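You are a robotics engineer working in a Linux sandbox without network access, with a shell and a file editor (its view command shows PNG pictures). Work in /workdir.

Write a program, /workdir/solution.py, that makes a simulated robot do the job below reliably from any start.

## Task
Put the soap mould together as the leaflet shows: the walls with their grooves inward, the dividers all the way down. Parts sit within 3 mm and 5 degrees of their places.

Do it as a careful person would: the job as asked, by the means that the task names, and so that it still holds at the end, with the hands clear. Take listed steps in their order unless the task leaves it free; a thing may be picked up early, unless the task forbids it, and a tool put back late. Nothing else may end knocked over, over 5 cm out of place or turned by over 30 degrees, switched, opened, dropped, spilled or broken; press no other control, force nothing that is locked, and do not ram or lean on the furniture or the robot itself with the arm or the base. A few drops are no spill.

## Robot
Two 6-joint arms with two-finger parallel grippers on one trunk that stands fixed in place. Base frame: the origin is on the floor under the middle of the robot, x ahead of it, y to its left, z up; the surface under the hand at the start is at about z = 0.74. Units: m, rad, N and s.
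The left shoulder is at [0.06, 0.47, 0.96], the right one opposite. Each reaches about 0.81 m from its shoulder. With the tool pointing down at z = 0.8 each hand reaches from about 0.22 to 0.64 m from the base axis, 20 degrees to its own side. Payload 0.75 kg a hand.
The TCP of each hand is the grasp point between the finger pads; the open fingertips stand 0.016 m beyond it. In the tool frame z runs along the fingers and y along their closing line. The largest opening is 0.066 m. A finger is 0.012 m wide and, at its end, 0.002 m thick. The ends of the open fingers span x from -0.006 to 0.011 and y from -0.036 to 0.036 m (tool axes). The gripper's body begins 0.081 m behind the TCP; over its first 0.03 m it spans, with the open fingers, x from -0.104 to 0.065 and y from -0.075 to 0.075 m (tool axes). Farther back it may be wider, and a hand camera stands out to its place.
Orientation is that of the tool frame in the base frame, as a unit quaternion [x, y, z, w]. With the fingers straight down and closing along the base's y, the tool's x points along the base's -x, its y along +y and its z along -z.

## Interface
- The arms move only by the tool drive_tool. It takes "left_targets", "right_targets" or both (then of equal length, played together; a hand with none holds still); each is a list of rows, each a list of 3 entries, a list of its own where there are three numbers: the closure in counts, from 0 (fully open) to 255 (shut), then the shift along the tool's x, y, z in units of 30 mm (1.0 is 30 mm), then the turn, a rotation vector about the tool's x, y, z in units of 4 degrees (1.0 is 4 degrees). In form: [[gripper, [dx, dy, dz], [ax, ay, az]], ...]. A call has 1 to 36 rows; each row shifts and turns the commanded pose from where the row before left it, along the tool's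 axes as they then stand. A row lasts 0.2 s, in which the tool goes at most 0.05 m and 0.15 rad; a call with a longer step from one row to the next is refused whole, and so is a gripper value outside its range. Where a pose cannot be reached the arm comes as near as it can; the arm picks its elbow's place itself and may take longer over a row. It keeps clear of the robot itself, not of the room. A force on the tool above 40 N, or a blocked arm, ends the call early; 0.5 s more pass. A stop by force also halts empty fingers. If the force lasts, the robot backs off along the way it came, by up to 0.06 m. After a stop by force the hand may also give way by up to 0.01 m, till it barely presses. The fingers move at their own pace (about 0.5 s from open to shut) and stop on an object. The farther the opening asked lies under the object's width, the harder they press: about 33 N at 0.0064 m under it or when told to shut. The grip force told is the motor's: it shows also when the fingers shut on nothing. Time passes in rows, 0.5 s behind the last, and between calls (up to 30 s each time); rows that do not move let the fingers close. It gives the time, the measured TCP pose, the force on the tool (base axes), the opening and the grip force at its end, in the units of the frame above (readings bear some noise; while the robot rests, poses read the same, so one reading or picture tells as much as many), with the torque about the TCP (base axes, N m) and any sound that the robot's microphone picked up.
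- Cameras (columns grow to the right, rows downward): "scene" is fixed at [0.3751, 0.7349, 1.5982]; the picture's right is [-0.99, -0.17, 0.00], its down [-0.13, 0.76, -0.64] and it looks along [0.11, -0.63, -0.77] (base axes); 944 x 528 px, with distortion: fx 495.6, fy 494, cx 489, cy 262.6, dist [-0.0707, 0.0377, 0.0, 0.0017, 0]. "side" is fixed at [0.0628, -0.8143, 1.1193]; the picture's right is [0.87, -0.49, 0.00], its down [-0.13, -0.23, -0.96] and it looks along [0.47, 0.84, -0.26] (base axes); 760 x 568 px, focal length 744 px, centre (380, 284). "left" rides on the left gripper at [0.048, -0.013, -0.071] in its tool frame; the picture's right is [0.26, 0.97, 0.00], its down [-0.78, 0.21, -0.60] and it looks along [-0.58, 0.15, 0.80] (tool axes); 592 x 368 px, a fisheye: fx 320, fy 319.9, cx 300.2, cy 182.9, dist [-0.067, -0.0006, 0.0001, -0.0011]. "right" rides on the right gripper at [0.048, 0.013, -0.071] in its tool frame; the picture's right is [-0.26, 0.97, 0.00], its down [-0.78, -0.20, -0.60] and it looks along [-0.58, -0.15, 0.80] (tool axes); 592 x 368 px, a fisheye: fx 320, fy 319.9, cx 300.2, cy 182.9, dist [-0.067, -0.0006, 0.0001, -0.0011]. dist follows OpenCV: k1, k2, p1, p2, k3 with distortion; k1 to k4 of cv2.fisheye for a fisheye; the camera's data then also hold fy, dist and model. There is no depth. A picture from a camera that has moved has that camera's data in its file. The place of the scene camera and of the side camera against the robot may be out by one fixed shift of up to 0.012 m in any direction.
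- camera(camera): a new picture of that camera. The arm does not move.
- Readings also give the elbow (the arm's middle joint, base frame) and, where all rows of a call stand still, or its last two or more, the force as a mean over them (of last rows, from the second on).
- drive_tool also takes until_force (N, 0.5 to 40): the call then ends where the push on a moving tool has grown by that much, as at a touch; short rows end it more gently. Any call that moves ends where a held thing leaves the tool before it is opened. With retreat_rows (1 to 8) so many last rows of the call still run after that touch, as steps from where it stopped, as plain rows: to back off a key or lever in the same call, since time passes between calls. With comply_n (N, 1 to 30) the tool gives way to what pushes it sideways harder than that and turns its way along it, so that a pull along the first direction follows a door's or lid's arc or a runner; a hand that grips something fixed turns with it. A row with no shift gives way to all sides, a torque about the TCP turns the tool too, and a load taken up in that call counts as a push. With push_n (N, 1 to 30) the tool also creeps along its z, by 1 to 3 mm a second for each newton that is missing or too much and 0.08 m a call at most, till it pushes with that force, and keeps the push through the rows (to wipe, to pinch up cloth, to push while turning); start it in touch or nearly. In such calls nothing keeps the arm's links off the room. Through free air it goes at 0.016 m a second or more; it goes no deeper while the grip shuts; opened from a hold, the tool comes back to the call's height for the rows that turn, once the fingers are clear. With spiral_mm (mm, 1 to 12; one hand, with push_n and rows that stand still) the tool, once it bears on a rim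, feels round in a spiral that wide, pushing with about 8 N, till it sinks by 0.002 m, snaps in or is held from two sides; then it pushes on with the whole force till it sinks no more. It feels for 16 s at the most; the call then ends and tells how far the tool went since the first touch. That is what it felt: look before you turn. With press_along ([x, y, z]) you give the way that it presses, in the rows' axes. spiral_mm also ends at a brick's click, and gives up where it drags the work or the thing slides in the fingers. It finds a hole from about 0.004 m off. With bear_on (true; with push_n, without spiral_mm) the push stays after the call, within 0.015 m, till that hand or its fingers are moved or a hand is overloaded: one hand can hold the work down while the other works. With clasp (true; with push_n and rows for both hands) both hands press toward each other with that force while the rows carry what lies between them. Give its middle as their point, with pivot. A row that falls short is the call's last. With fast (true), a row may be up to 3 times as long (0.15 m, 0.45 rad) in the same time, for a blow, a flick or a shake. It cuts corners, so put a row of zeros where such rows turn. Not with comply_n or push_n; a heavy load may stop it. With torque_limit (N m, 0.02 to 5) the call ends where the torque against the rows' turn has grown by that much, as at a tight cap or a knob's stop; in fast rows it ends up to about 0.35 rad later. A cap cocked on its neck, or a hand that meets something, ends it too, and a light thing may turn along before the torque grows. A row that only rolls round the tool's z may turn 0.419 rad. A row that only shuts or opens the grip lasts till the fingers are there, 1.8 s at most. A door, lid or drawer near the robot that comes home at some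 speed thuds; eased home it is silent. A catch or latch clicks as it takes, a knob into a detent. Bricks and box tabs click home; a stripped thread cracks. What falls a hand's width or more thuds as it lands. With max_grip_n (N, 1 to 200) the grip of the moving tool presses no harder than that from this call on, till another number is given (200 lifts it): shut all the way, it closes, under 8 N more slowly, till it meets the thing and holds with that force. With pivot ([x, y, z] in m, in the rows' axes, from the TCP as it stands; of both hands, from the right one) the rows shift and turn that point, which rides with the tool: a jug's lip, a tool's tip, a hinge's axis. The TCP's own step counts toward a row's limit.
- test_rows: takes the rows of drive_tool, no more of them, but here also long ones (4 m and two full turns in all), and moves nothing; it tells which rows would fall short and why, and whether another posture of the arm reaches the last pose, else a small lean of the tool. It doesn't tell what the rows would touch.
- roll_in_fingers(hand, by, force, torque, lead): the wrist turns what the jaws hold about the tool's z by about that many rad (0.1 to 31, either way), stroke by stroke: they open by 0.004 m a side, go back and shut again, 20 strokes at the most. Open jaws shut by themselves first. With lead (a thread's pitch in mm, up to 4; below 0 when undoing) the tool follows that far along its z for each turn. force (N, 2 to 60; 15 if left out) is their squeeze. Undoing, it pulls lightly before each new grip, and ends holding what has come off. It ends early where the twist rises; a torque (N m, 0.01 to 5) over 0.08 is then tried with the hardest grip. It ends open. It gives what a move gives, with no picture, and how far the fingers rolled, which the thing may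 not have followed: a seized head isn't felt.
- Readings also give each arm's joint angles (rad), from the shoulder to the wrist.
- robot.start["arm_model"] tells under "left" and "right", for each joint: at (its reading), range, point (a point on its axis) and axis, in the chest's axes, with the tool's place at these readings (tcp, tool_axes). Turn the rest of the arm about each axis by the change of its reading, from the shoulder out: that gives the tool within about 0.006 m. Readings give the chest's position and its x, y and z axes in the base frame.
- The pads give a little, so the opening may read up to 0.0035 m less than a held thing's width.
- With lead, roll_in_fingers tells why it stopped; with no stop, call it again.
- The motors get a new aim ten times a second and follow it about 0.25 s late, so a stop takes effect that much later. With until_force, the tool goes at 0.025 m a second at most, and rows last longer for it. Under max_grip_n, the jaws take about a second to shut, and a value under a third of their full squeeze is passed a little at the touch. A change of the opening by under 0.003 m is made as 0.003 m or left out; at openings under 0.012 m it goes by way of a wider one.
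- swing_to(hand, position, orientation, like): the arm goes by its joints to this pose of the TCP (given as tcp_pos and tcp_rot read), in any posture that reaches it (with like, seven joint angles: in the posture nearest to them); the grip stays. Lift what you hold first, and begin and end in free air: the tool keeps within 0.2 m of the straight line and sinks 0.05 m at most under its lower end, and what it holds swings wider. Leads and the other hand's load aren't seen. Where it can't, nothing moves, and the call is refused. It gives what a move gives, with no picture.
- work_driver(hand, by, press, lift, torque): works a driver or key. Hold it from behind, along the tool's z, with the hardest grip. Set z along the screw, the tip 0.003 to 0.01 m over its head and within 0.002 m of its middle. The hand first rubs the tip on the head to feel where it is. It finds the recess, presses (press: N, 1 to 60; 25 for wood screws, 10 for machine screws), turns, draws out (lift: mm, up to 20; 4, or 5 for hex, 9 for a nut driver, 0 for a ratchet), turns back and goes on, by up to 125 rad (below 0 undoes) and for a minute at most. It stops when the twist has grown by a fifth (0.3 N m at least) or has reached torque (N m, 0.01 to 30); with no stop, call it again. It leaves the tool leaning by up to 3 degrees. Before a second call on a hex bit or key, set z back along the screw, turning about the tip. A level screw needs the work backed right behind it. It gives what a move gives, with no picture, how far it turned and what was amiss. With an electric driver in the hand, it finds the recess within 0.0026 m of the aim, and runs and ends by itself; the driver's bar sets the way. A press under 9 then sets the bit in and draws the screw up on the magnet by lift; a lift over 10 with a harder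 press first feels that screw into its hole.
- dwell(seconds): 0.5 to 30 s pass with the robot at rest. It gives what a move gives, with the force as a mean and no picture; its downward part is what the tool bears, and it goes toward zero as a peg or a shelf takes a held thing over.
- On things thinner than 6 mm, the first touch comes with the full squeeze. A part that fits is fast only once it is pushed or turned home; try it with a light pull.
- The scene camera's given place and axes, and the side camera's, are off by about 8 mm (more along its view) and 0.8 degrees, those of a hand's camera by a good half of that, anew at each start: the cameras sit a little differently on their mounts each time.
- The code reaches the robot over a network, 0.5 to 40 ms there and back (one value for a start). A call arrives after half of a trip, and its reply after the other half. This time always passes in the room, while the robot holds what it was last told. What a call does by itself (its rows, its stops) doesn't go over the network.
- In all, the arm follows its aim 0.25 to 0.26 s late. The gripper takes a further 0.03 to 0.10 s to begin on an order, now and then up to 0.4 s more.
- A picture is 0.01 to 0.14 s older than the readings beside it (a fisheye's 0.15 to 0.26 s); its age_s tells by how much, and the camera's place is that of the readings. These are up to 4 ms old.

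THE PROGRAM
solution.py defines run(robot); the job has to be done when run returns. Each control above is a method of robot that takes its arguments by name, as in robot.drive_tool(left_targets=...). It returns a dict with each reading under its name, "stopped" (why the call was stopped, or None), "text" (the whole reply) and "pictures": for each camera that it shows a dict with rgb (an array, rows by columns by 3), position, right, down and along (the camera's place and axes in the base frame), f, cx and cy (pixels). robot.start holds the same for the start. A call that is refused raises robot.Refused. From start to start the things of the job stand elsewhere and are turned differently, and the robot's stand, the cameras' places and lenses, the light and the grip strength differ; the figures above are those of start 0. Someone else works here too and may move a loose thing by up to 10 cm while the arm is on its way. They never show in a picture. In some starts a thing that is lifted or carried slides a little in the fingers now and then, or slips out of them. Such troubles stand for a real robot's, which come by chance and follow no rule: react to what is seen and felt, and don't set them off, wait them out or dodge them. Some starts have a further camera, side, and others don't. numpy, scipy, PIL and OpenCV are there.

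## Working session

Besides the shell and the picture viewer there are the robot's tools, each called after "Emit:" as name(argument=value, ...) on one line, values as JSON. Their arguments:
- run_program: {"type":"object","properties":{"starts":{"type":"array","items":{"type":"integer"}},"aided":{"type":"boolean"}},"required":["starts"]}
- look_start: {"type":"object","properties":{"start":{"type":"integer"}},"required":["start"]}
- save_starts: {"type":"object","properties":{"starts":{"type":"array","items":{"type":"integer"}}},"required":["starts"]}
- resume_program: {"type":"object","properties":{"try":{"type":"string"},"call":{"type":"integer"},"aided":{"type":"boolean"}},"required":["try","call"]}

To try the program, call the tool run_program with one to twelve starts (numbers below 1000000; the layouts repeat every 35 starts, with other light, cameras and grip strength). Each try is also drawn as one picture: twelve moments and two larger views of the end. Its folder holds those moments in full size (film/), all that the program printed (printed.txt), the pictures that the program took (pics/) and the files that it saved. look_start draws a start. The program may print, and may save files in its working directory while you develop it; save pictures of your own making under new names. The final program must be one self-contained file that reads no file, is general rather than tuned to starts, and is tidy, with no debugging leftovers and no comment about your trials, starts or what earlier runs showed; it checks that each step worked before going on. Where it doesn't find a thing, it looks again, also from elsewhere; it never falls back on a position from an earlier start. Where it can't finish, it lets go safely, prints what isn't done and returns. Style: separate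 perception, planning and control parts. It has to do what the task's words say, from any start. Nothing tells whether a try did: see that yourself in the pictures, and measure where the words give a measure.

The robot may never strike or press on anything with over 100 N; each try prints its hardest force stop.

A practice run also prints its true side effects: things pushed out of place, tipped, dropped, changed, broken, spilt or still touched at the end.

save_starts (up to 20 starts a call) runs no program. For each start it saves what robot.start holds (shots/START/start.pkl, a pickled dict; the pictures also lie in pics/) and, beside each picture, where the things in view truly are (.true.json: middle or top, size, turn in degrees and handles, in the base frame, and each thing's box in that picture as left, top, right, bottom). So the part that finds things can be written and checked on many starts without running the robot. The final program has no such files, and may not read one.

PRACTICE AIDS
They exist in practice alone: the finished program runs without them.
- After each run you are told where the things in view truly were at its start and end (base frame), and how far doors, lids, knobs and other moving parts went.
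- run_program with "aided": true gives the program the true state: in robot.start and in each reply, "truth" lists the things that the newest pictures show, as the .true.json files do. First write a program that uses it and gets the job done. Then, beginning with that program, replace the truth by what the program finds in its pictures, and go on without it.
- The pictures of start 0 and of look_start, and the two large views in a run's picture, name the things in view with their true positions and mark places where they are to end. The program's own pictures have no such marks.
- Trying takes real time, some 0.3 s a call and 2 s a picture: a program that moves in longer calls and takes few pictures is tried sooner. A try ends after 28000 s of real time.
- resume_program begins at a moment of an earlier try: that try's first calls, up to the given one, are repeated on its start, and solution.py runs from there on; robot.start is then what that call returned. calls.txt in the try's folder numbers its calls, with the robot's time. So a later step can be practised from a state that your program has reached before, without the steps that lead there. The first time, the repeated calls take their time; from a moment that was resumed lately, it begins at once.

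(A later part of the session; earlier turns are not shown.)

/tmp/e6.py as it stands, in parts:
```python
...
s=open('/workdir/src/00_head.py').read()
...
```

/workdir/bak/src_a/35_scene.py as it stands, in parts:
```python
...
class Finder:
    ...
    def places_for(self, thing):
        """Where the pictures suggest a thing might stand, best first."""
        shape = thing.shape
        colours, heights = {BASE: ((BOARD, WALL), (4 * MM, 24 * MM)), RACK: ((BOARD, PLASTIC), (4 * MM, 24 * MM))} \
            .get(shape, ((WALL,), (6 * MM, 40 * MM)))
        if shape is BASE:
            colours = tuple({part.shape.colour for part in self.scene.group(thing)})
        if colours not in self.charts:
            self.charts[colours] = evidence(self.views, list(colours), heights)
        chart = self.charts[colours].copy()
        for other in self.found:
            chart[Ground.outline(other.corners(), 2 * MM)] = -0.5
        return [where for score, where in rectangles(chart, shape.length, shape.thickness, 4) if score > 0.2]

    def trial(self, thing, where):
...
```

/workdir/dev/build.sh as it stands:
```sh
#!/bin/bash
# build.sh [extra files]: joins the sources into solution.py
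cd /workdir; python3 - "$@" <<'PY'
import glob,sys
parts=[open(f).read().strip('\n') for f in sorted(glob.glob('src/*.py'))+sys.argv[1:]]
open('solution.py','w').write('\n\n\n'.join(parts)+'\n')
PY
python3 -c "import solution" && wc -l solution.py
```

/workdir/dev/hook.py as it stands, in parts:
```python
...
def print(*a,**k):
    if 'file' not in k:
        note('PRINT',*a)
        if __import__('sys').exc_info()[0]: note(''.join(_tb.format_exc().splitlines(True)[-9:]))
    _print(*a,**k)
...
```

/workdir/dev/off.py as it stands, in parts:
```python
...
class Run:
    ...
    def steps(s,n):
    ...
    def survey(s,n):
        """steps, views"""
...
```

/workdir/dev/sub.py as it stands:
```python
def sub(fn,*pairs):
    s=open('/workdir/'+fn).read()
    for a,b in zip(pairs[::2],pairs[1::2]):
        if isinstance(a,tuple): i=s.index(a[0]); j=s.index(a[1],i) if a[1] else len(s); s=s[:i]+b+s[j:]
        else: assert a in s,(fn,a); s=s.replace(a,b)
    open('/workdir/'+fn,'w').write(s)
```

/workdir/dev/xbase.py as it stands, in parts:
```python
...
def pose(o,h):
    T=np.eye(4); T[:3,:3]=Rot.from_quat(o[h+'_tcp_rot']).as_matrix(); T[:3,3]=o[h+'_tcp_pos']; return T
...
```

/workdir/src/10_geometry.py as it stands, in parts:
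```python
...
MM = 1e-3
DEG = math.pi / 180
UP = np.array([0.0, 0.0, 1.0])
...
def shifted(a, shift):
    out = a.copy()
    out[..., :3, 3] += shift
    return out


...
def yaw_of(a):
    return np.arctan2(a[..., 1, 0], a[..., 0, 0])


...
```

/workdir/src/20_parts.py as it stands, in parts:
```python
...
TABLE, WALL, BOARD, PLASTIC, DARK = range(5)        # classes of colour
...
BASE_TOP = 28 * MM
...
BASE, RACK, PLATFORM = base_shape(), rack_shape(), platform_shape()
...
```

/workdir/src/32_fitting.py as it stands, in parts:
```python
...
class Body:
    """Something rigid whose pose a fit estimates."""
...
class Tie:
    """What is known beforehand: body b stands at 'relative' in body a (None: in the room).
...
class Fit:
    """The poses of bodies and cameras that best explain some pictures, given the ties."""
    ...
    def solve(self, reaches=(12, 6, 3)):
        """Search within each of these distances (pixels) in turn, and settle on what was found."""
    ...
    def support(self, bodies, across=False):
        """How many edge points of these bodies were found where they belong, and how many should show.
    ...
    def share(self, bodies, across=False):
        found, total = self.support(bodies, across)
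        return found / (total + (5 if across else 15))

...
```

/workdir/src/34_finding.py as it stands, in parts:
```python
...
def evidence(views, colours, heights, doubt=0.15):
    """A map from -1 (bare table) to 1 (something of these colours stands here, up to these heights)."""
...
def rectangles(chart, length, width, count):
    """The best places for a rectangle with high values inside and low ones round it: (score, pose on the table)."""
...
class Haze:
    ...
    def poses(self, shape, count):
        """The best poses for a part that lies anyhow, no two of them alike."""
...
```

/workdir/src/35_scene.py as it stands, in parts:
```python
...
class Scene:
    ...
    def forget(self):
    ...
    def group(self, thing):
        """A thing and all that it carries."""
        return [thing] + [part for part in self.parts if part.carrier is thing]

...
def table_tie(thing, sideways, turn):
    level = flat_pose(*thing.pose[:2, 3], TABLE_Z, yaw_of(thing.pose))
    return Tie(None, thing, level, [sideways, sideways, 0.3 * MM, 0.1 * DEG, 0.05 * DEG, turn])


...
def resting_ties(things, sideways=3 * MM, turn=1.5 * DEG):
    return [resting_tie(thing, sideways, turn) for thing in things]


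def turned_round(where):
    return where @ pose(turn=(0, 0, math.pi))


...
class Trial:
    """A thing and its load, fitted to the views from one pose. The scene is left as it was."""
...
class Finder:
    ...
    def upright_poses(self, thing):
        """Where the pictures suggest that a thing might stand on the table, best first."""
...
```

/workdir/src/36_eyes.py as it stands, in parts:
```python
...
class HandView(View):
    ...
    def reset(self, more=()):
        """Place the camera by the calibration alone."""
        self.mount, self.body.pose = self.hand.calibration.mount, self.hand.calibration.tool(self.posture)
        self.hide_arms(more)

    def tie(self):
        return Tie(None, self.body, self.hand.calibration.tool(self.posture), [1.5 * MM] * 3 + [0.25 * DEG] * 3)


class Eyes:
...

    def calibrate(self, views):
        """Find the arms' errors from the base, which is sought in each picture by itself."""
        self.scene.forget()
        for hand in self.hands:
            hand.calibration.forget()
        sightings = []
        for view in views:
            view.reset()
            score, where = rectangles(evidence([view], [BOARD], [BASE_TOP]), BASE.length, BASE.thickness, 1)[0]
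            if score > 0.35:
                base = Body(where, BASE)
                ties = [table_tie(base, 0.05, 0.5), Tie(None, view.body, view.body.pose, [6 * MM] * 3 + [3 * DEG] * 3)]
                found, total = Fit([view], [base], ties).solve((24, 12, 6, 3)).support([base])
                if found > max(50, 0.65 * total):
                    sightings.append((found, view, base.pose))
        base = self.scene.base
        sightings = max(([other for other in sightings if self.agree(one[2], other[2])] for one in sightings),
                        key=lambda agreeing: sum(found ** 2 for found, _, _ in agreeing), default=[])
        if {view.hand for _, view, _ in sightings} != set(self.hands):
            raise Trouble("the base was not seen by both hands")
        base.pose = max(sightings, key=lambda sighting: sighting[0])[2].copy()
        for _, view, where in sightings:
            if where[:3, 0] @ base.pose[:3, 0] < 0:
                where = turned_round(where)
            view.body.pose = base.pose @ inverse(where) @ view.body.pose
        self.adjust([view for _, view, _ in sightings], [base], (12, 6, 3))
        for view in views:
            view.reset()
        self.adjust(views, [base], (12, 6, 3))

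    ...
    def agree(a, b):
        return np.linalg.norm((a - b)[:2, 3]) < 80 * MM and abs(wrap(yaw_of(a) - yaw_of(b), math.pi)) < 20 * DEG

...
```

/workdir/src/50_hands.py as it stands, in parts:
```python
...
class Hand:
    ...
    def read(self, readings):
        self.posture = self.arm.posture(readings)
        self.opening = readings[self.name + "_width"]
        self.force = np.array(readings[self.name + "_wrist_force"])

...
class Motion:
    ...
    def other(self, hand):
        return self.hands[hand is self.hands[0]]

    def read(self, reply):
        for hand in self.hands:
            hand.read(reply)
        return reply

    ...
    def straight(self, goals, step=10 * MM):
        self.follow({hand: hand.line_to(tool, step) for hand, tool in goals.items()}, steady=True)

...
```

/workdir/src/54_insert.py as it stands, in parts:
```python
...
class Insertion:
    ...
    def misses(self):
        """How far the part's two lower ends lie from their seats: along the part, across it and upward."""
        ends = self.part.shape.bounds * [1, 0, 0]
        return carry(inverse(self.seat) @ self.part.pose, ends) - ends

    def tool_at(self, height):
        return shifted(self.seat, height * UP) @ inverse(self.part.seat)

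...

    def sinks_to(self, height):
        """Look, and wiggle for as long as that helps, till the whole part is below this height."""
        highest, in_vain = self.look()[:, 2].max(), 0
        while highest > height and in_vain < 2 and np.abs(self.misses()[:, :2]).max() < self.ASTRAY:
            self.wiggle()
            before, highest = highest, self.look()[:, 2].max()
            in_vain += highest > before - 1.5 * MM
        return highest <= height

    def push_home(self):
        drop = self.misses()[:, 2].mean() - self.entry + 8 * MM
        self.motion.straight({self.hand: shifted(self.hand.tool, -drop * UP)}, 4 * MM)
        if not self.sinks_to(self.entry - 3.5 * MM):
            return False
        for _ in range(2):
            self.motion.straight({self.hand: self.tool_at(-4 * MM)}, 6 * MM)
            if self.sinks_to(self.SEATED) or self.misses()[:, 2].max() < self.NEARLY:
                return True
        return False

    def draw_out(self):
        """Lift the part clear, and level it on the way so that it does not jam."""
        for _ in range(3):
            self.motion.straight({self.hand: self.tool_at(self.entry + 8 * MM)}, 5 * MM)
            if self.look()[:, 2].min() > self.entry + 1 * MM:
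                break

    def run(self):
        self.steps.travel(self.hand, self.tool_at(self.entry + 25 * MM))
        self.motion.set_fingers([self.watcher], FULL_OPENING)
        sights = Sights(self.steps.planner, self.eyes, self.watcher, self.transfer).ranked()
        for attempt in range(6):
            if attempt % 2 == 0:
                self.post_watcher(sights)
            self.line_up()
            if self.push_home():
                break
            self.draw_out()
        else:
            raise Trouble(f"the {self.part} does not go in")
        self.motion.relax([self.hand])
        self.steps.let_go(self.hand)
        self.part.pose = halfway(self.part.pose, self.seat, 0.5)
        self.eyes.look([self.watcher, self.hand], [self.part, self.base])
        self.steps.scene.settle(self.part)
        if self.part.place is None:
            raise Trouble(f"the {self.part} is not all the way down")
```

```bash
cd /workdir && python3 - <<'EOF'
exec(open('/workdir/dev/sub.py').read())
sub('src/54_insert.py',
'''    def sinks_to(self, height):''',
'''    def astray(self):
        return np.abs(self.misses()[:, :2]).max() > self.ASTRAY

    def sinks_to(self, height):''',
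'''in_vain < 2 and np.abs(self.misses()[:, :2]).max() < self.ASTRAY:''',
'''in_vain < 2 and not self.astray():''',
('''    def push_home(self):''','''    def draw_out(self):'''),
'''    def engages(self):
        """Lower the part a little, and a little more if that leaves a doubt: an end that has caught stays behind."""
        for depth in (8 * MM, 16 * MM):
            drop = self.misses()[:, 2].mean() - self.entry + depth
            self.motion.straight({self.hand: shifted(self.hand.tool, -drop * UP)}, 4 * MM)
            if not self.sinks_to(self.entry - 0.44 * depth):
                return False
            if self.misses()[:, 2].max() < self.entry - 6 * MM:
                break
        return True

    def push_home(self):
        for _ in range(2):
            self.motion.straight({self.hand: self.tool_at(-4 * MM)}, 6 * MM)
            if self.sinks_to(self.SEATED) or self.misses()[:, 2].max() < self.NEARLY:
                return True
            if self.astray():
                break
        return False

''',
'''            if self.push_home():''','''            if self.engages() and self.push_home():''')
EOF
sed -n 56,100p src/54_insert.py
cat > /tmp/t2.py <<'EOF'
exec(open('/workdir/dev/off.py').read())
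r=Run('026_start117'); print({n:S['kind'] for n,S in list(r.S.items())[:4]})
n=[n for n,S in r.S.items() if S['kind']!='look'][0]
st,views=r.survey(n)
for h in st.hands: h.calibration.forget()
for view in views:
    view.reset()
    score, where = rectangles(evidence([view], [BOARD], [BASE_TOP]), BASE.length, BASE.thickness, 1)[0]
    base = Body(where, BASE)
    ties = [table_tie(base, 0.05, 0.5), Tie(None, view.body, view.body.pose, [6 * MM] * 3 + [3 * DEG] * 3)]
    f=Fit([view], [base], ties).solve((24, 12, 6, 3))
    print(view.hand.name,'%.2f'%score,where[:2,3],'%.0f'%(yaw_of(where)/DEG),f.support([base]),base.pose[:2,3])
T=[cv2.resize(v.picture.rgb if hasattr(v.picture,'rgb') else v.picture.image,None,fx=.5,fy=.5) for v in views if v.hand.name=='left']
cv2.imwrite('/workdir/v/m.png',np.vstack([np.hstack(T[:4]),np.hstack(T[4:])])[:,:,::-1])
EOF
python3 /tmp/t2.py 2>&1 | head -30; sed -n 1,60p src/30_pictures.py | grep -n "self\.[a-z_]* *[,=]" | head
```

```text
        tools = [self.seat @ flat_pose(x, y, 0, uneven * y / (0.35 * self.part.shape.length)) @ start
                 for x, y in np.linspace(corners[:-1], corners[1:], 3, axis=1)[:, 1:].reshape(-1, 2)]
        self.motion.follow({self.hand: self.hand.posture_for(np.array(tools))})

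    def astray(self):
        return np.abs(self.misses()[:, :2]).max() > self.ASTRAY

    def sinks_to(self, height):
        """Look, and wiggle for as long as that helps, till the whole part is below this height."""
        highest, in_vain = self.look()[:, 2].max(), 0
        while highest > height and in_vain < 2 and not self.astray():
            self.wiggle()
            before, highest = highest, self.look()[:, 2].max()
            in_vain += highest > before - 1.5 * MM
        return highest <= height

    def engages(self):
        """Lower the part a little, and a little more if that leaves a doubt: an end that has caught stays behind."""
        for depth in (8 * MM, 16 * MM):
            drop = self.misses()[:, 2].mean() - self.entry + depth
            self.motion.straight({self.hand: shifted(self.hand.tool, -drop * UP)}, 4 * MM)
            if not self.sinks_to(self.entry - 0.44 * depth):
                return False
            if self.misses()[:, 2].max() < self.entry - 6 * MM:
                break
        return True

    def push_home(self):
        for _ in range(2):
            self.motion.straight({self.hand: self.tool_at(-4 * MM)}, 6 * MM)
            if self.sinks_to(self.SEATED) or self.misses()[:, 2].max() < self.NEARLY:
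                return True
            if self.astray():
                break
        return False

    def draw_out(self):
        """Lift the part clear, and level it on the way so that it does not jam."""
        for _ in range(3):
            self.motion.straight({self.hand: self.tool_at(self.entry + 8 * MM)}, 5 * MM)
            if self.look()[:, 2].min() > self.entry + 1 * MM:
                break

    def run(self):
        self.steps.travel(self.hand, self.tool_at(self.entry + 25 * MM))
[ WARN:0@7.655] global loadsave.cpp:1063 imwrite_ Unsupported depth image for selected encoder is fallbacked to CV_8U.
{35: 'survey', 69: 'survey', 103: 'survey', 106: 'look'}
left 0.14 [0.5  0.15] 174 (6, 96) [0.53 0.12]
right 0.53 [ 0.49 -0.19] 3 (151, 153) [ 0.48 -0.16]
left 0.28 [0.5  0.62] 3 (53, 141) [0.5  0.64]
right 0.63 [ 0.47 -0.21] 0 (131, 135) [ 0.46 -0.17]
left 0.27 [0.53 0.62] 3 (71, 165) [0.51 0.58]
right 0.78 [ 0.47 -0.21] 3 (155, 155) [ 0.46 -0.17]
left 0.34 [ 0.57 -0.26] 93 (50, 50) [ 0.56 -0.32]
right 0.93 [ 0.49 -0.19] 0 (197, 198) [ 0.48 -0.16]
left 0.40 [ 0.58 -0.26] 93 (59, 59) [ 0.56 -0.32]
right 0.70 [ 0.5  -0.19] 0 (110, 110) [ 0.48 -0.17]
left 0.66 [ 0.57 -0.25] 96 (94, 128) [ 0.56 -0.3 ]
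right 0.34 [ 0.52 -0.18] 3 (52, 52) [ 0.52 -0.18]
left 0.67 [ 0.57 -0.24] 96 (93, 156) [ 0.54 -0.29]
right 0.66 [ 0.55 -0.16] 3 (97, 97) [ 0.48 -0.16]
left 0.24 [ 0.53 -0.2 ] 6 (41, 42) [ 0.48 -0.17]
right 0.84 [ 0.5  -0.16] 3 (201, 202) [ 0.48 -0.15]
9:        self.height, self.width = data["rgb"].shape[:2]
10:        self.focal = np.array([data["f"], data.get("fy", data["f"])], float)
11:        self.centre = np.array([data["cx"], data["cy"]], float) - 0.5
12:        self.fisheye = data.get("model") == "fisheye"
13:        self.dist = np.r_[np.asarray(data.get("dist", ()), float), np.zeros(5)][:5]
```

```bash
cd /workdir && cat > /tmp/t2b.py <<'EOF'
exec(open('/workdir/dev/off.py').read())
r=Run('026_start117')
P=[o['pictures']['left']['rgb'] for n,k,o in r.L[1:36] if n=='camera' and k['camera']=='left']
T=[cv2.resize(p,None,fx=.55,fy=.55,interpolation=cv2.INTER_AREA) for p in P]
cv2.imwrite('/workdir/v/m.png',np.vstack([np.hstack(T[:4]),np.hstack(T[4:])])[:,:,::-1])
EOF
python3 /tmp/t2b.py; grep -n "def rectangles" -B22 -A26 src/34_finding.py
```

```text
36-
37-
38-def grown(chart, margin):
39-    size = 2 * round(margin / Ground.STEP) + 1
40-    return cv2.dilate(chart, cv2.getStructuringElement(cv2.MORPH_ELLIPSE, (size, size)))
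41-
42-
43-def evidence(views, colours, heights, doubt=0.15):
44-    """A map from -1 (bare table) to 1 (something of these colours stands here, up to these heights)."""
45-    total, weight = np.zeros(Ground.SHAPE), np.full(Ground.SHAPE, doubt)
46-    for view in views:
47-        shown, trust = zip(*(Ground.seen_at(view, height) for height in heights))
48-        shown, trust = np.array(shown), np.array(trust)
49-        hidden = shown[..., DARK] + (trust == 0)
50-        wanted = np.maximum(shown[..., colours].sum(-1), hidden).min(0)
51-        bare = (shown[..., TABLE] * (trust > 0)).max(0)
52-        trust = trust.max(0) * np.clip(1 - hidden.max(0), 0, 1) + 2 * trust.max(0) * bare * (len(views) > 1)
53-        total += trust * (np.minimum(wanted, 1) * 1.3 - 0.3 - 0.7 * bare)
54-        weight += trust
55-    return np.float32(total / weight)
56-
57-
58:def rectangles(chart, length, width, count):
59-    """The best places for a rectangle with high values inside and low ones round it: (score, pose on the table)."""
60-    rim, yaws = 14 * MM, np.arange(0, 180, 3) * DEG
61-    size = math.ceil(math.hypot(length / 2 + rim, width / 2 + rim) / Ground.STEP)
62-    offsets = (np.moveaxis(np.indices((2 * size + 1,) * 2), 0, -1) - size) * Ground.STEP
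63-    scores = []
64-    for yaw in yaws:
65-        along, across = np.moveaxis(np.abs(offsets @ about_z(yaw)[:2, :2]), -1, 0)
66-        beyond = np.maximum(along - length / 2, across - width / 2)
67-        inside = soft_step(-beyond, Ground.STEP / 2) * (beyond > -3 * rim)
68-        outside = soft_step(beyond, Ground.STEP / 2) * (beyond < rim)
69-        outside *= np.where(across < width / 2, max(1, 0.4 * length / width), 1)
70-        kernel = inside / inside.sum() - 0.5 * outside / outside.sum()
71-        scores.append(cv2.filter2D(chart, -1, np.float32(kernel), borderType=cv2.BORDER_CONSTANT))
72-    scores, found = np.array(scores), []
73-    for _ in range(count):
74-        turn, row, column = np.unravel_index(scores.argmax(), scores.shape)
75-        found.append((scores.max(), flat_pose(*Ground.POINTS[row, column], TABLE_Z, yaws[turn])))
76-        near = np.linalg.norm(Ground.POINTS - Ground.POINTS[row, column], axis=2) < 25 * MM
77-        scores[(np.abs(wrap(yaws - yaws[turn], math.pi)) < 20 * DEG)[:, None, None] & near] = -np.inf
78-    return found
79-
80-
81-class Haze:
82-    """For each spot over the table: how well the views agree on a colour there that no known thing explains."""
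83-
84-    LEVELS = 28
```

View /workdir/v/m.png

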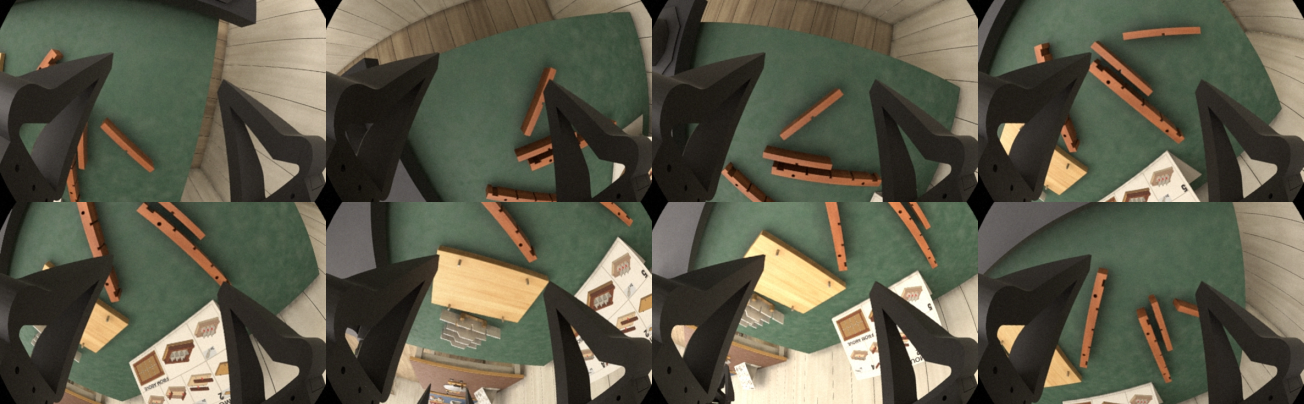

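```bash
cd /workdir && python3 - <<'EOF'
exec(open('/workdir/dev/sub.py').read())
sub('src/34_finding.py',
'''def rectangles(chart, length, width, count):''','''def rectangles(chart, length, width, count, yaws=np.arange(0, 180, 3) * DEG):''',
'''    rim, yaws = 14 * MM, np.arange(0, 180, 3) * DEG''','''    rim = 14 * MM''')
sub('src/36_eyes.py',
('''    def calibrate(self, views):''','''        if {view.hand for _, view, _ in sightings}'''),
'''    def sightings(self, views, **search):
        """The base as sought in each picture by itself: (edge points found, view, pose), for those that agree."""
        sightings = []
        for view in views:
            view.reset()
            chart = evidence([view], [BOARD], [BASE_TOP])
            score, where = rectangles(chart, BASE.length, BASE.thickness, 1, **search)[0]
            if score > 0.35:
                base = Body(where, BASE)
                ties = [table_tie(base, 0.05, 0.5), Tie(None, view.body, view.body.pose, [6 * MM] * 3 + [3 * DEG] * 3)]
                found, total = Fit([view], [base], ties).solve((24, 12, 6, 3)).support([base])
                if found > max(50, 0.65 * total):
                    sightings.append((found, view, base.pose))
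        return max(([other for other in sightings if self.agree(one[2], other[2])] for one in sightings),
                   key=lambda agreeing: sum(found ** 2 for found, _, _ in agreeing), default=[])

    def calibrate(self, views):
        """Find the arms' errors from the base. From afar it may seem turned, so near views tell how to seek it."""
        self.scene.forget()
        for hand in self.hands:
            hand.calibration.forget()
        base, sightings = self.scene.base, self.sightings(views)
        if len({view.hand for _, view, _ in sightings}) == 1:
            sightings = self.sightings(views, yaws=yaw_of(sightings[0][2]) + np.arange(-12, 13, 3) * DEG)
''')
EOF
sed -n 54,92p src/36_eyes.py | tail -22
cat > /tmp/t3.py <<'EOF'
exec(open('/workdir/dev/off.py').read())
r=Run('026_start117')
for n in (35,69,103):
    st,views=r.survey(n); st.eyes.calibrated=False
    print(n,[str(t) for t in st.eyes.survey(views)])
    for t in st.scene.things: print('   ',t,t.pose[:3,3]*1000,'%.0f'%(yaw_of(t.pose)/DEG))
EOF
python3 /tmp/t3.py 2>&1 | head -40; sed -n 128,258p src/35_scene.py
```

```text
    def calibrate(self, views):
        """Find the arms' errors from the base. From afar it may seem turned, so near views tell how to seek it."""
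        self.scene.forget()
        for hand in self.hands:
            hand.calibration.forget()
        base, sightings = self.scene.base, self.sightings(views)
        if len({view.hand for _, view, _ in sightings}) == 1:
            sightings = self.sightings(views, yaws=yaw_of(sightings[0][2]) + np.arange(-12, 13, 3) * DEG)
        if {view.hand for _, view, _ in sightings} != set(self.hands):
            raise Trouble("the base was not seen by both hands")
        base.pose = max(sightings, key=lambda sighting: sighting[0])[2].copy()
        for _, view, where in sightings:
            if where[:3, 0] @ base.pose[:3, 0] < 0:
                where = turned_round(where)
            view.body.pose = base.pose @ inverse(where) @ view.body.pose
        self.adjust([view for _, view, _ in sightings], [base], (12, 6, 3))
        for view in views:
            view.reset()
        self.adjust(views, [base], (12, 6, 3))

    @staticmethod
35 []
    base [ 473.79 -159.74  740.  ] -1
    rack [ 460.92 -406.42  740.12] -102
    side wall [591.12 226.39 739.92] -179
    side wall [430.11  89.47 740.04] 144
    end wall [501.81 262.85 739.94] 1
    end wall [508.06 379.03 739.92] 51
    long divider [ 475.27 -338.76  746.37] -12
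    short divider [ 465.82 -383.83  746.45] -12
    short divider [ 456.12 -428.8   746.42] -12
    short divider [ 446.88 -474.19  746.46] -12
69 []
    base [ 473.49 -159.58  740.06] -1
    rack [ 460.45 -406.19  740.04] -102
    side wall [429.72  89.57 740.09] 144
    side wall [590.61 226.56 739.94] -179
    end wall [507.71 379.18 739.9 ] 51
    end wall [501.38 262.91 739.92] 1
    long divider [ 474.72 -338.45  746.28] -12
    short divider [ 465.21 -383.43  746.42] -12
    short divider [ 455.81 -428.68  746.36] -12
    short divider [ 446.22 -473.97  746.39] -12
103 []
    base [ 474.03 -160.11  740.07] -1
    rack [ 461.1  -406.85  740.07] -102
    side wall [430.42  89.23 740.04] 144
    side wall [591.5  226.37 739.91] -179
    end wall [508.62 378.97 739.95] 51
    end wall [502.32 262.77 739.92] 1
    long divider [ 475.41 -339.16  746.47] -12
    short divider [ 466.04 -384.09  746.45] -12
    short divider [ 456.5  -429.38  746.31] -12
    short divider [ 446.78 -474.54  746.46] -12
def groove_contrast(views, wall, where):
    """How much the top of a wall changes in colour where, at this pose, it should have its grooves."""
    total = weight = 0.0
    points = carry(where, wall.shape.notches[:, None] + np.array([-9, -1, 0, 1, 9])[:, None] * [MM, 0, 0])
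    for view in views:
        picture, places = view.picture, view.project(points)
        trust = (picture.lens.inside(places, 2) & (pixels_at(picture.blind, places) == 0)).all(1) \
            * np.minimum(np.linalg.norm(places[:, 0] - places[:, -1], axis=1), 30) ** 2
        colours = pixels_at(picture.rgb, places)
        beside = colours[:, [0, -1]].mean(1)
        trust *= pixels_at(picture.colours[..., WALL], places)[:, [0, -1]].min(1)
        change = np.linalg.norm(colours[:, 1:-1].mean(1) - beside, axis=1)
        total += trust @ (change / (np.linalg.norm(beside, axis=1) + 20))
        weight += trust.sum()
    return total / (weight + 20)


def faces_wrong_way(views, wall):
    return groove_contrast(views, wall, turned_round(wall.pose)) > groove_contrast(views, wall, wall.pose) + 0.02


class Trial:
    """A thing and its load, fitted to the views from one pose. The scene is left as it was."""

    def __init__(self, finder, thing, where, loose):
        scene, views, self.loose = finder.scene, finder.views, loose
        before, group = (thing.pose, thing.loose, thing.carrier), scene.group(thing)
        scene.put(thing, where)
        thing.loose, thing.carrier = loose, None
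        cameras = [Tie(None, view.body, view.body.pose, [1.2 * MM] * 3 + [0.25 * DEG] * 3) for view in views]
        fit = Fit(views, group, resting_ties(group, 20 * MM, 8 * DEG) + cameras, finder.found).solve((9, 4))
        if thing.shape.colour == WALL and not loose and faces_wrong_way(views, thing):
            thing.pose = turned_round(thing.pose)
        found, total = fit.solve((2.5,)).support(group)
        self.merit, self.share = found - 0.6 * (total - found), found / (total + 20)
        self.pose, self.shown = thing.pose.copy(), [member for member in group[1:] if fit.share([member]) > 0.55]
        for tie in cameras:
            tie.b.pose = tie.relative
        scene.put(thing, before[0])
        thing.loose, thing.carrier = before[1:]

    def worth(self):
        return self.merit


class Finder:
    """Finds the things on the table in a set of views whose cameras are well known."""

    PLAIN, SURE, LIKELY = 0.75, 0.68, 0.55      # shares of a thing's edges that have to show

    def __init__(self, scene, views):
        self.scene, self.views = scene, views
        self.found, self.charts = [], {}

    def upright_poses(self, thing):
        """Where the pictures suggest that a thing might stand on the table, best first."""
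        shape, group = thing.shape, self.scene.group(thing)
        colours = tuple({member.shape.colour for member in group})
        if (shape, colours) not in self.charts:
            heights = (4 * MM, 24 * MM) if shape.colour == BOARD else (6 * MM, 40 * MM)
            self.charts[shape, colours] = evidence(self.views, list(colours), heights)
        chart = self.charts[shape, colours].copy()
        for other in self.found:
            chart[Ground.outline(other.corners(), 2 * MM)] = -0.5
        poses = [where for score, where in rectangles(chart, shape.length, shape.thickness, 4) if score > 0.2]
        return [way for where in poses for way in ([where, turned_round(where)] if len(group) > 1 else [where])]

    def seats(self, part):
        """The free seats for a part near to where it was last."""
        poses = [self.scene.rack.pose @ seat for shape, seat in RACK_SEATS if shape is part.shape]
        poses += [self.scene.base.pose @ place.seats[0] for place in PLACES if place.shape is part.shape]
        return [where for where in poses if np.linalg.norm((where - part.pose)[:2, 3]) < 70 * MM and all(
            np.linalg.norm((where - other.pose)[:2, 3]) > 20 * MM for other in self.found if other.shape is part.shape)]

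    def trials(self, thing):
        """Fits of a thing from all poses worth trying, the likelier kinds first."""
        if thing in self.scene.parts:
            yield from (Trial(self, thing, where, True) for where in self.seats(thing))
        if thing.shape.colour != PLASTIC:
            yield from (Trial(self, thing, where, False) for where in self.upright_poses(thing))
        if thing in self.scene.parts and self.scene.floor.any():
            haze = Haze(self.views, thing.shape.colour, self.found, self.scene.floor, thing.pose[:3, 3])
            poses = haze.poses(thing.shape, 8)
            for pair in zip(poses[::2], poses[1::2]):
                yield max((Trial(self, thing, where, True) for where in pair), key=Trial.worth)

    def accept(self, thing, trial):
        self.scene.put(thing, trial.pose)
        self.found += [thing] + trial.shown
        thing.release()
        thing.loose = trial.loose
        if thing.loose:
            self.scene.settle(thing)

    def confirm(self, thing):
        """Look whether a thing still is where it was."""
        trial = Trial(self, thing, thing.pose, thing.loose)
        if trial.share >= self.SURE:
            self.accept(thing, trial)

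    def polished(self, thing, best):
        """Try poses round the best fit of a loose part, in case that has caught on the wrong edges."""
        random, middle = np.random.default_rng(0), pose(thing.shape.bounds.mean(0))
        for _ in range(16):
            if best.share < self.PLAIN:
                step = pose(random.normal(size=3) * [8, 3, 5] * MM, random.normal(size=3) * [14, 3, 3] * DEG)
                best = max(best, Trial(self, thing, best.pose @ middle @ step @ inverse(middle), True), key=Trial.worth)
        return best

    def find(self, thing):
        """Look for a thing wherever it might be."""
        best = None
        for trial in self.trials(thing):
            best = max(best or trial, trial, key=Trial.worth)
            if best.share >= self.PLAIN:
                break
        if best is not None and best.loose:
            best = self.polished(thing, best)
        if best is not None and best.share >= self.LIKELY:
            if best.loose and thing.shape.colour == WALL and best.pose[:3, 0] @ thing.pose[:3, 0] < 0:
                best.pose = best.pose @ pose((0, 0, thing.shape.height), (0, math.pi, 0))    # it looks the same so
            self.accept(thing, best)

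    def missing(self):
        return [thing for thing in self.scene.things if not thing.held and thing not in self.found]

    def find_missing(self):
        """Look for what has not been found yet; what a lost thing carries is lost with it."""
        for thing in self.scene.things:
            if thing in self.missing() and thing.carrier not in self.missing():
                self.find(thing)
```

```bash
cd /workdir && cat > /tmp/t4.py <<'EOF'
exec(open('/workdir/dev/off.py').read())
import time
for name in sys.argv[1].split(','):
    r=Run(name)
    for n in [n for n,S in r.S.items() if S['kind']=='survey' and not S['calibrated']]:
        st,views=r.survey(n); st.eyes.calibrated=False; t=time.process_time()
        try: lost=st.eyes.survey(views)
        except Trouble as e: print(name,n,e); continue
        f=Fit(views,st.scene.things,resting_ties(st.scene.things)+[v.tie() for v in views]).solve((2.5,))
        print(name,n,[str(t) for t in lost],' '.join('%.2f'%f.share([t]) for t in st.scene.things),'%.0fs'%(time.process_time()-t),flush=True)
EOF
(python3 /tmp/t4.py 117,112,113,114,115,116 > /tmp/a.txt 2>&1 &  python3 /tmp/t4.py 118,119,120,121,122,123,110,102 > /tmp/b.txt 2>&1; wait); cat /tmp/a.txt /tmp/b.txt | cut -c1-200 | head -30; grep -n "imencode" dev/hook.py | cut -c1-200; grep -n "def forget" -A12 src/35_scene.py
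```

```text
117 35 [] 0.97 0.86 0.87 0.92 0.86 0.91 0.91 0.91 0.88 0.93 28s
117 69 [] 0.97 0.89 0.91 0.87 0.84 0.84 0.87 0.93 0.90 0.84 25s
117 103 [] 0.97 0.84 0.90 0.86 0.90 0.87 0.90 0.93 0.88 0.87 27s
112 35 [] 0.90 0.73 0.86 0.89 0.90 0.85 0.89 0.89 0.88 0.84 27s
113 35 [] 0.96 0.88 0.92 0.88 0.82 0.88 0.94 0.91 0.94 0.91 30s
114 35 [] 0.94 0.80 0.86 0.80 0.79 0.73 0.92 0.91 0.89 0.84 27s
115 35 [] 0.94 0.85 0.84 0.85 0.90 0.91 0.81 0.86 0.82 0.83 29s
116 35 [] 0.91 0.88 0.85 0.84 0.85 0.87 0.81 0.87 0.92 0.80 32s
118 35 [] 0.94 0.81 0.81 0.80 0.80 0.86 0.82 0.86 0.86 0.85 28s
119 35 [] 0.93 0.88 0.83 0.79 0.86 0.79 0.77 0.87 0.84 0.77 27s
120 35 [] 0.95 0.84 0.89 0.82 0.85 0.89 0.82 0.85 0.83 0.76 27s
121 35 [] 0.96 0.84 0.86 0.86 0.88 0.88 0.85 0.86 0.85 0.88 27s
122 35 [] 0.95 0.85 0.85 0.89 0.86 0.89 0.89 0.90 0.91 0.89 29s
123 35 [] 0.96 0.92 0.83 0.87 0.91 0.82 0.92 0.90 0.89 0.86 25s
110 35 [] 0.94 0.79 0.88 0.90 0.79 0.91 0.83 0.81 0.76 0.83 30s
102 35 [] 0.94 0.90 0.82 0.89 0.80 0.80 0.84 0.90 0.88 0.90 31s
21:            P={c:dict(d,rgb=cv2.imencode('.jpg',np.asarray(d['rgb'])[:,:,:3],[cv2.IMWRITE_JPEG_QUALITY,96,cv2.IMWRITE_JPEG_SAMPLING_FACTOR,cv2.IMWRITE_JPEG_SAMPLING_FACTOR_444])[1].tobytes()) for c
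46:    def forget(self):
47-        self.base, self.rack = Thing(BASE), Thing(RACK)
48-        self.parts = [Thing(place.shape) for place in PLACES]
49-        self.things = [self.base, self.rack] + self.parts
50-        dividers = [part for part in self.parts if part.shape.colour == PLASTIC]
51-        for part, (_, seat) in zip(dividers, RACK_SEATS):
52-            part.carrier, part.seat = self.rack, seat
53-        self.floor = np.zeros(Ground.SHAPE, bool)       # where the table top is known to be
54-        self.tall = np.zeros(Ground.SHAPE, np.float32)  # the height of things that are not of the job
55-
56-    def group(self, thing):
57-        """A thing and all that it carries."""
58-        return [thing] + [part for part in self.parts if part.carrier is thing]
```

```bash
cd /workdir && cat > /tmp/t5.py <<'EOF'
exec(open('/workdir/dev/off.py').read())
r=Run('117')
st=r.steps(103)
for t in st.scene.things: print('   ',t,t.pose[:3,3]*1000,'%.0f'%(yaw_of(t.pose)/DEG),t.lost,t.loose,t.carrier)
T0=Trial.__init__
def ti(s,finder,thing,where,loose):
    T0(s,finder,thing,where,loose)
    if thing.shape is RACK: print('trial',where[:2,3]*1000,'%.0f'%(yaw_of(where)/DEG),'->',s.pose[:2,3]*1000,'%.0f'%(yaw_of(s.pose)/DEG),'%.2f %.0f'%(s.share,s.merit),[str(x)[0] for x in s.shown])
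Trial.__init__=ti
for n in (35,69,103):
    st,views=r.survey(n); st.eyes.calibrated=False; print(n); st.eyes.survey(views)
EOF
python3 /tmp/t5.py 2>&1 | head -40
```

```text
    base [ 473.26 -159.69  740.12] -1 False False None
    rack [ 460.38 -406.26  739.99] 78 False False None
    side wall [429.49  89.55 740.1 ] 144 False False None
    side wall [590.51 226.42 739.93] -179 False False None
    end wall [507.61 379.11 739.89] 51 False False None
    end wall [501.25 262.86 739.93] 1 False False None
    long divider [ 448.62 -473.11  746.19] 168 True False rack
    short divider [ 455.56 -428.68  746.07] 168 False False rack
    short divider [ 465.02 -383.45  746.42] 168 False False rack
    short divider [ 480.56 -339.56  746.24] 168 False False rack
35
trial [ 460. -404.] 78 -> [ 461.16 -404.37] 78 0.74 1461 ['s', 's', 's']
trial [ 460. -404.] -102 -> [ 460.7  -404.61] -102 0.92 2217 ['l', 's', 's', 's']
69
trial [ 464. -408.] 78 -> [ 462.86 -405.51] 78 0.74 1521 ['s', 's', 's']
trial [ 464. -408.] -102 -> [ 461.77 -405.06] -102 0.90 2283 ['l', 's', 's', 's']
103
trial [ 464. -408.] 78 -> [ 462.25 -405.77] 78 0.74 1484 ['s', 's', 's']
trial [ 464. -408.] -102 -> [ 461.79 -405.85] -102 0.91 2177 ['l', 's', 's', 's']
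```

```bash
cd /workdir && python3 - <<'EOF'
exec(open('/workdir/dev/sub.py').read())
sub('src/35_scene.py',
'''        shape, group = thing.shape, self.scene.group(thing)
        colours = tuple({member.shape.colour for member in group})
''','''        shape, colours = thing.shape, tuple({member.shape.colour for member in self.scene.group(thing)})
''',
'''        poses = [where for score, where in rectangles(chart, shape.length, shape.thickness, 4) if score > 0.2]
        return [way for where in poses for way in ([where, turned_round(where)] if len(group) > 1 else [where])]
''','''        return [where for score, where in rectangles(chart, shape.length, shape.thickness, 4) if score > 0.2]
''',
'''    def trials(self, thing):''','''    def best_trial(self, thing, poses, loose):
        return max((Trial(self, thing, where, loose) for where in poses), key=Trial.worth)

    def trials(self, thing):''',
'''            yield from (Trial(self, thing, where, False) for where in self.upright_poses(thing))
''','''            loaded = len(self.scene.group(thing)) > 1
            for where in self.upright_poses(thing):
                yield self.best_trial(thing, [where, turned_round(where)] if loaded else [where], False)
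''',
'''            for pair in zip(poses[::2], poses[1::2]):
                yield max((Trial(self, thing, where, True) for where in pair), key=Trial.worth)
''','''            yield from (self.best_trial(thing, pair, True) for pair in zip(poses[::2], poses[1::2]))
''')
EOF
awk 'length>120' src/*.py; python3 /tmp/t5.py 2>&1 | tail -9; awk -F'[][]' '$2>=139 && $2<=199' runs/026_start119/notes.txt | grep -v "look\|reach" | cut -c1-200 | head -24
```

```text
35
trial [ 460. -404.] 78 -> [ 461.16 -404.37] 78 0.74 1461 ['s', 's', 's']
trial [ 460. -404.] -102 -> [ 460.7  -404.61] -102 0.92 2217 ['l', 's', 's', 's']
69
trial [ 464. -408.] 78 -> [ 462.86 -405.51] 78 0.74 1521 ['s', 's', 's']
trial [ 464. -408.] -102 -> [ 461.77 -405.06] -102 0.90 2283 ['l', 's', 's', 's']
103
trial [ 464. -408.] 78 -> [ 462.25 -405.77] 78 0.74 1484 ['s', 's', 's']
trial [ 464. -408.] -102 -> [ 461.79 -405.85] -102 0.91 2177 ['l', 's', 's', 's']
[139]   PLACED [[-0.4, -1.0, 0.1], [-0.4, -1.5, -0.2]]
[139] TAKE left end wall 3 c2.0 off11 tilt-5 lean0
[150]   closed in [-0.42  0.32 -0.29] rot [ 0.01  0.11 -0.35]
[152]   taken w14.0 grip [-0.45  0.   -0.25]
[159]     miss x1.3 y2.8,2.1 z21.4,23.4 roll-0.1 grip [-0.9 -0.4 -0.3] [0.1 0.1 0.1] sd [0.57 0.26 0.41] F [-2.  4.  0.]
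[164]     miss x-1.0 y-0.3,-0.7 z5.0,4.7 roll-0.3 grip [-1.  -0.4  0. ] [0.1 0.1 0.2] sd [0.54 0.24 0.35] F [-0. -2.  3.]
[168]     miss x-2.6 y-0.4,-1.4 z-2.0,-6.2 roll-0.3 grip [-1.5 -0.4  0.3] [ 0.2 -0.8  0.6] sd [0.56 0.24 0.36] F [-1.  0.  6.]
[168]     WIGGLE
[172]     miss x0.8 y0.7,0.7 z-2.1,-6.9 roll-0.4 grip [-1.5 -0.5  0.4] [ 0.1 -0.8  0.4] sd [0.57 0.26 0.37] F [ 1. -2. -5.]
[172]     WIGGLE
[176]     miss x0.1 y-1.0,-0.8 z-2.2,-7.6 roll-1.0 grip [-1.5 -0.4  0.4] [ 0.2 -0.9  0.5] sd [0.57 0.26 0.37] F [ 1. -5. -3.]
[176]     DRAW OUT
[180]     miss x2.3 y1.0,1.1 z6.0,6.3 roll0.1 grip [-1.4 -0.5  0.2] [ 0.2 -0.9  0.2] sd [0.55 0.25 0.35] F [ 0. -1. -6.]
[184]     miss x-0.7 y0.5,-0.0 z5.7,5.0 roll-0.1 grip [-1.3 -0.5  0. ] [ 0.1 -1.   0.3] sd [0.58 0.25 0.39] F [ 0. -2.  3.]
[188]     miss x0.5 y0.6,0.1 z-8.5,-7.8 roll0.1 grip [-1.3 -0.4  0.2] [ 0.1 -1.   0.3] sd [0.6  0.25 0.41] F [-0. -0.  2.]
[192]     miss x-2.6 y-1.0,-0.9 z-45.0,-44.2 roll-0.2 grip [-0.9 -0.3 -0.4] [-0.1 -0.2  0.3] sd [0.38 0.35 0.48] F [-1.  1. 14.]
[199]   PLACED [[-1.1, -0.4, -0.8], [-1.1, -0.3, 0.1]]
[199] TAKE left end wall 2 c2.5 off-11 tilt10 lean0
```

```bash
cd /workdir && grep -n "push_home\|Insertion" dev/hook.py | cut -c1-160; dev/build.sh dev/hook.py && cp -r src bak/src_f
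```

```text
65:_wrap(Insertion,'look',after=_il)
66:_wrap(Insertion,'run',after=lambda s,r:note('  PLACED',np.round(s.misses()*1000,1).tolist()))
79:_wrap(Insertion,'wiggle',before=lambda s:note('    WIGGLE'))
80:_wrap(Insertion,'draw_out',before=lambda s:note('    DRAW OUT'))
2977 solution.py
```

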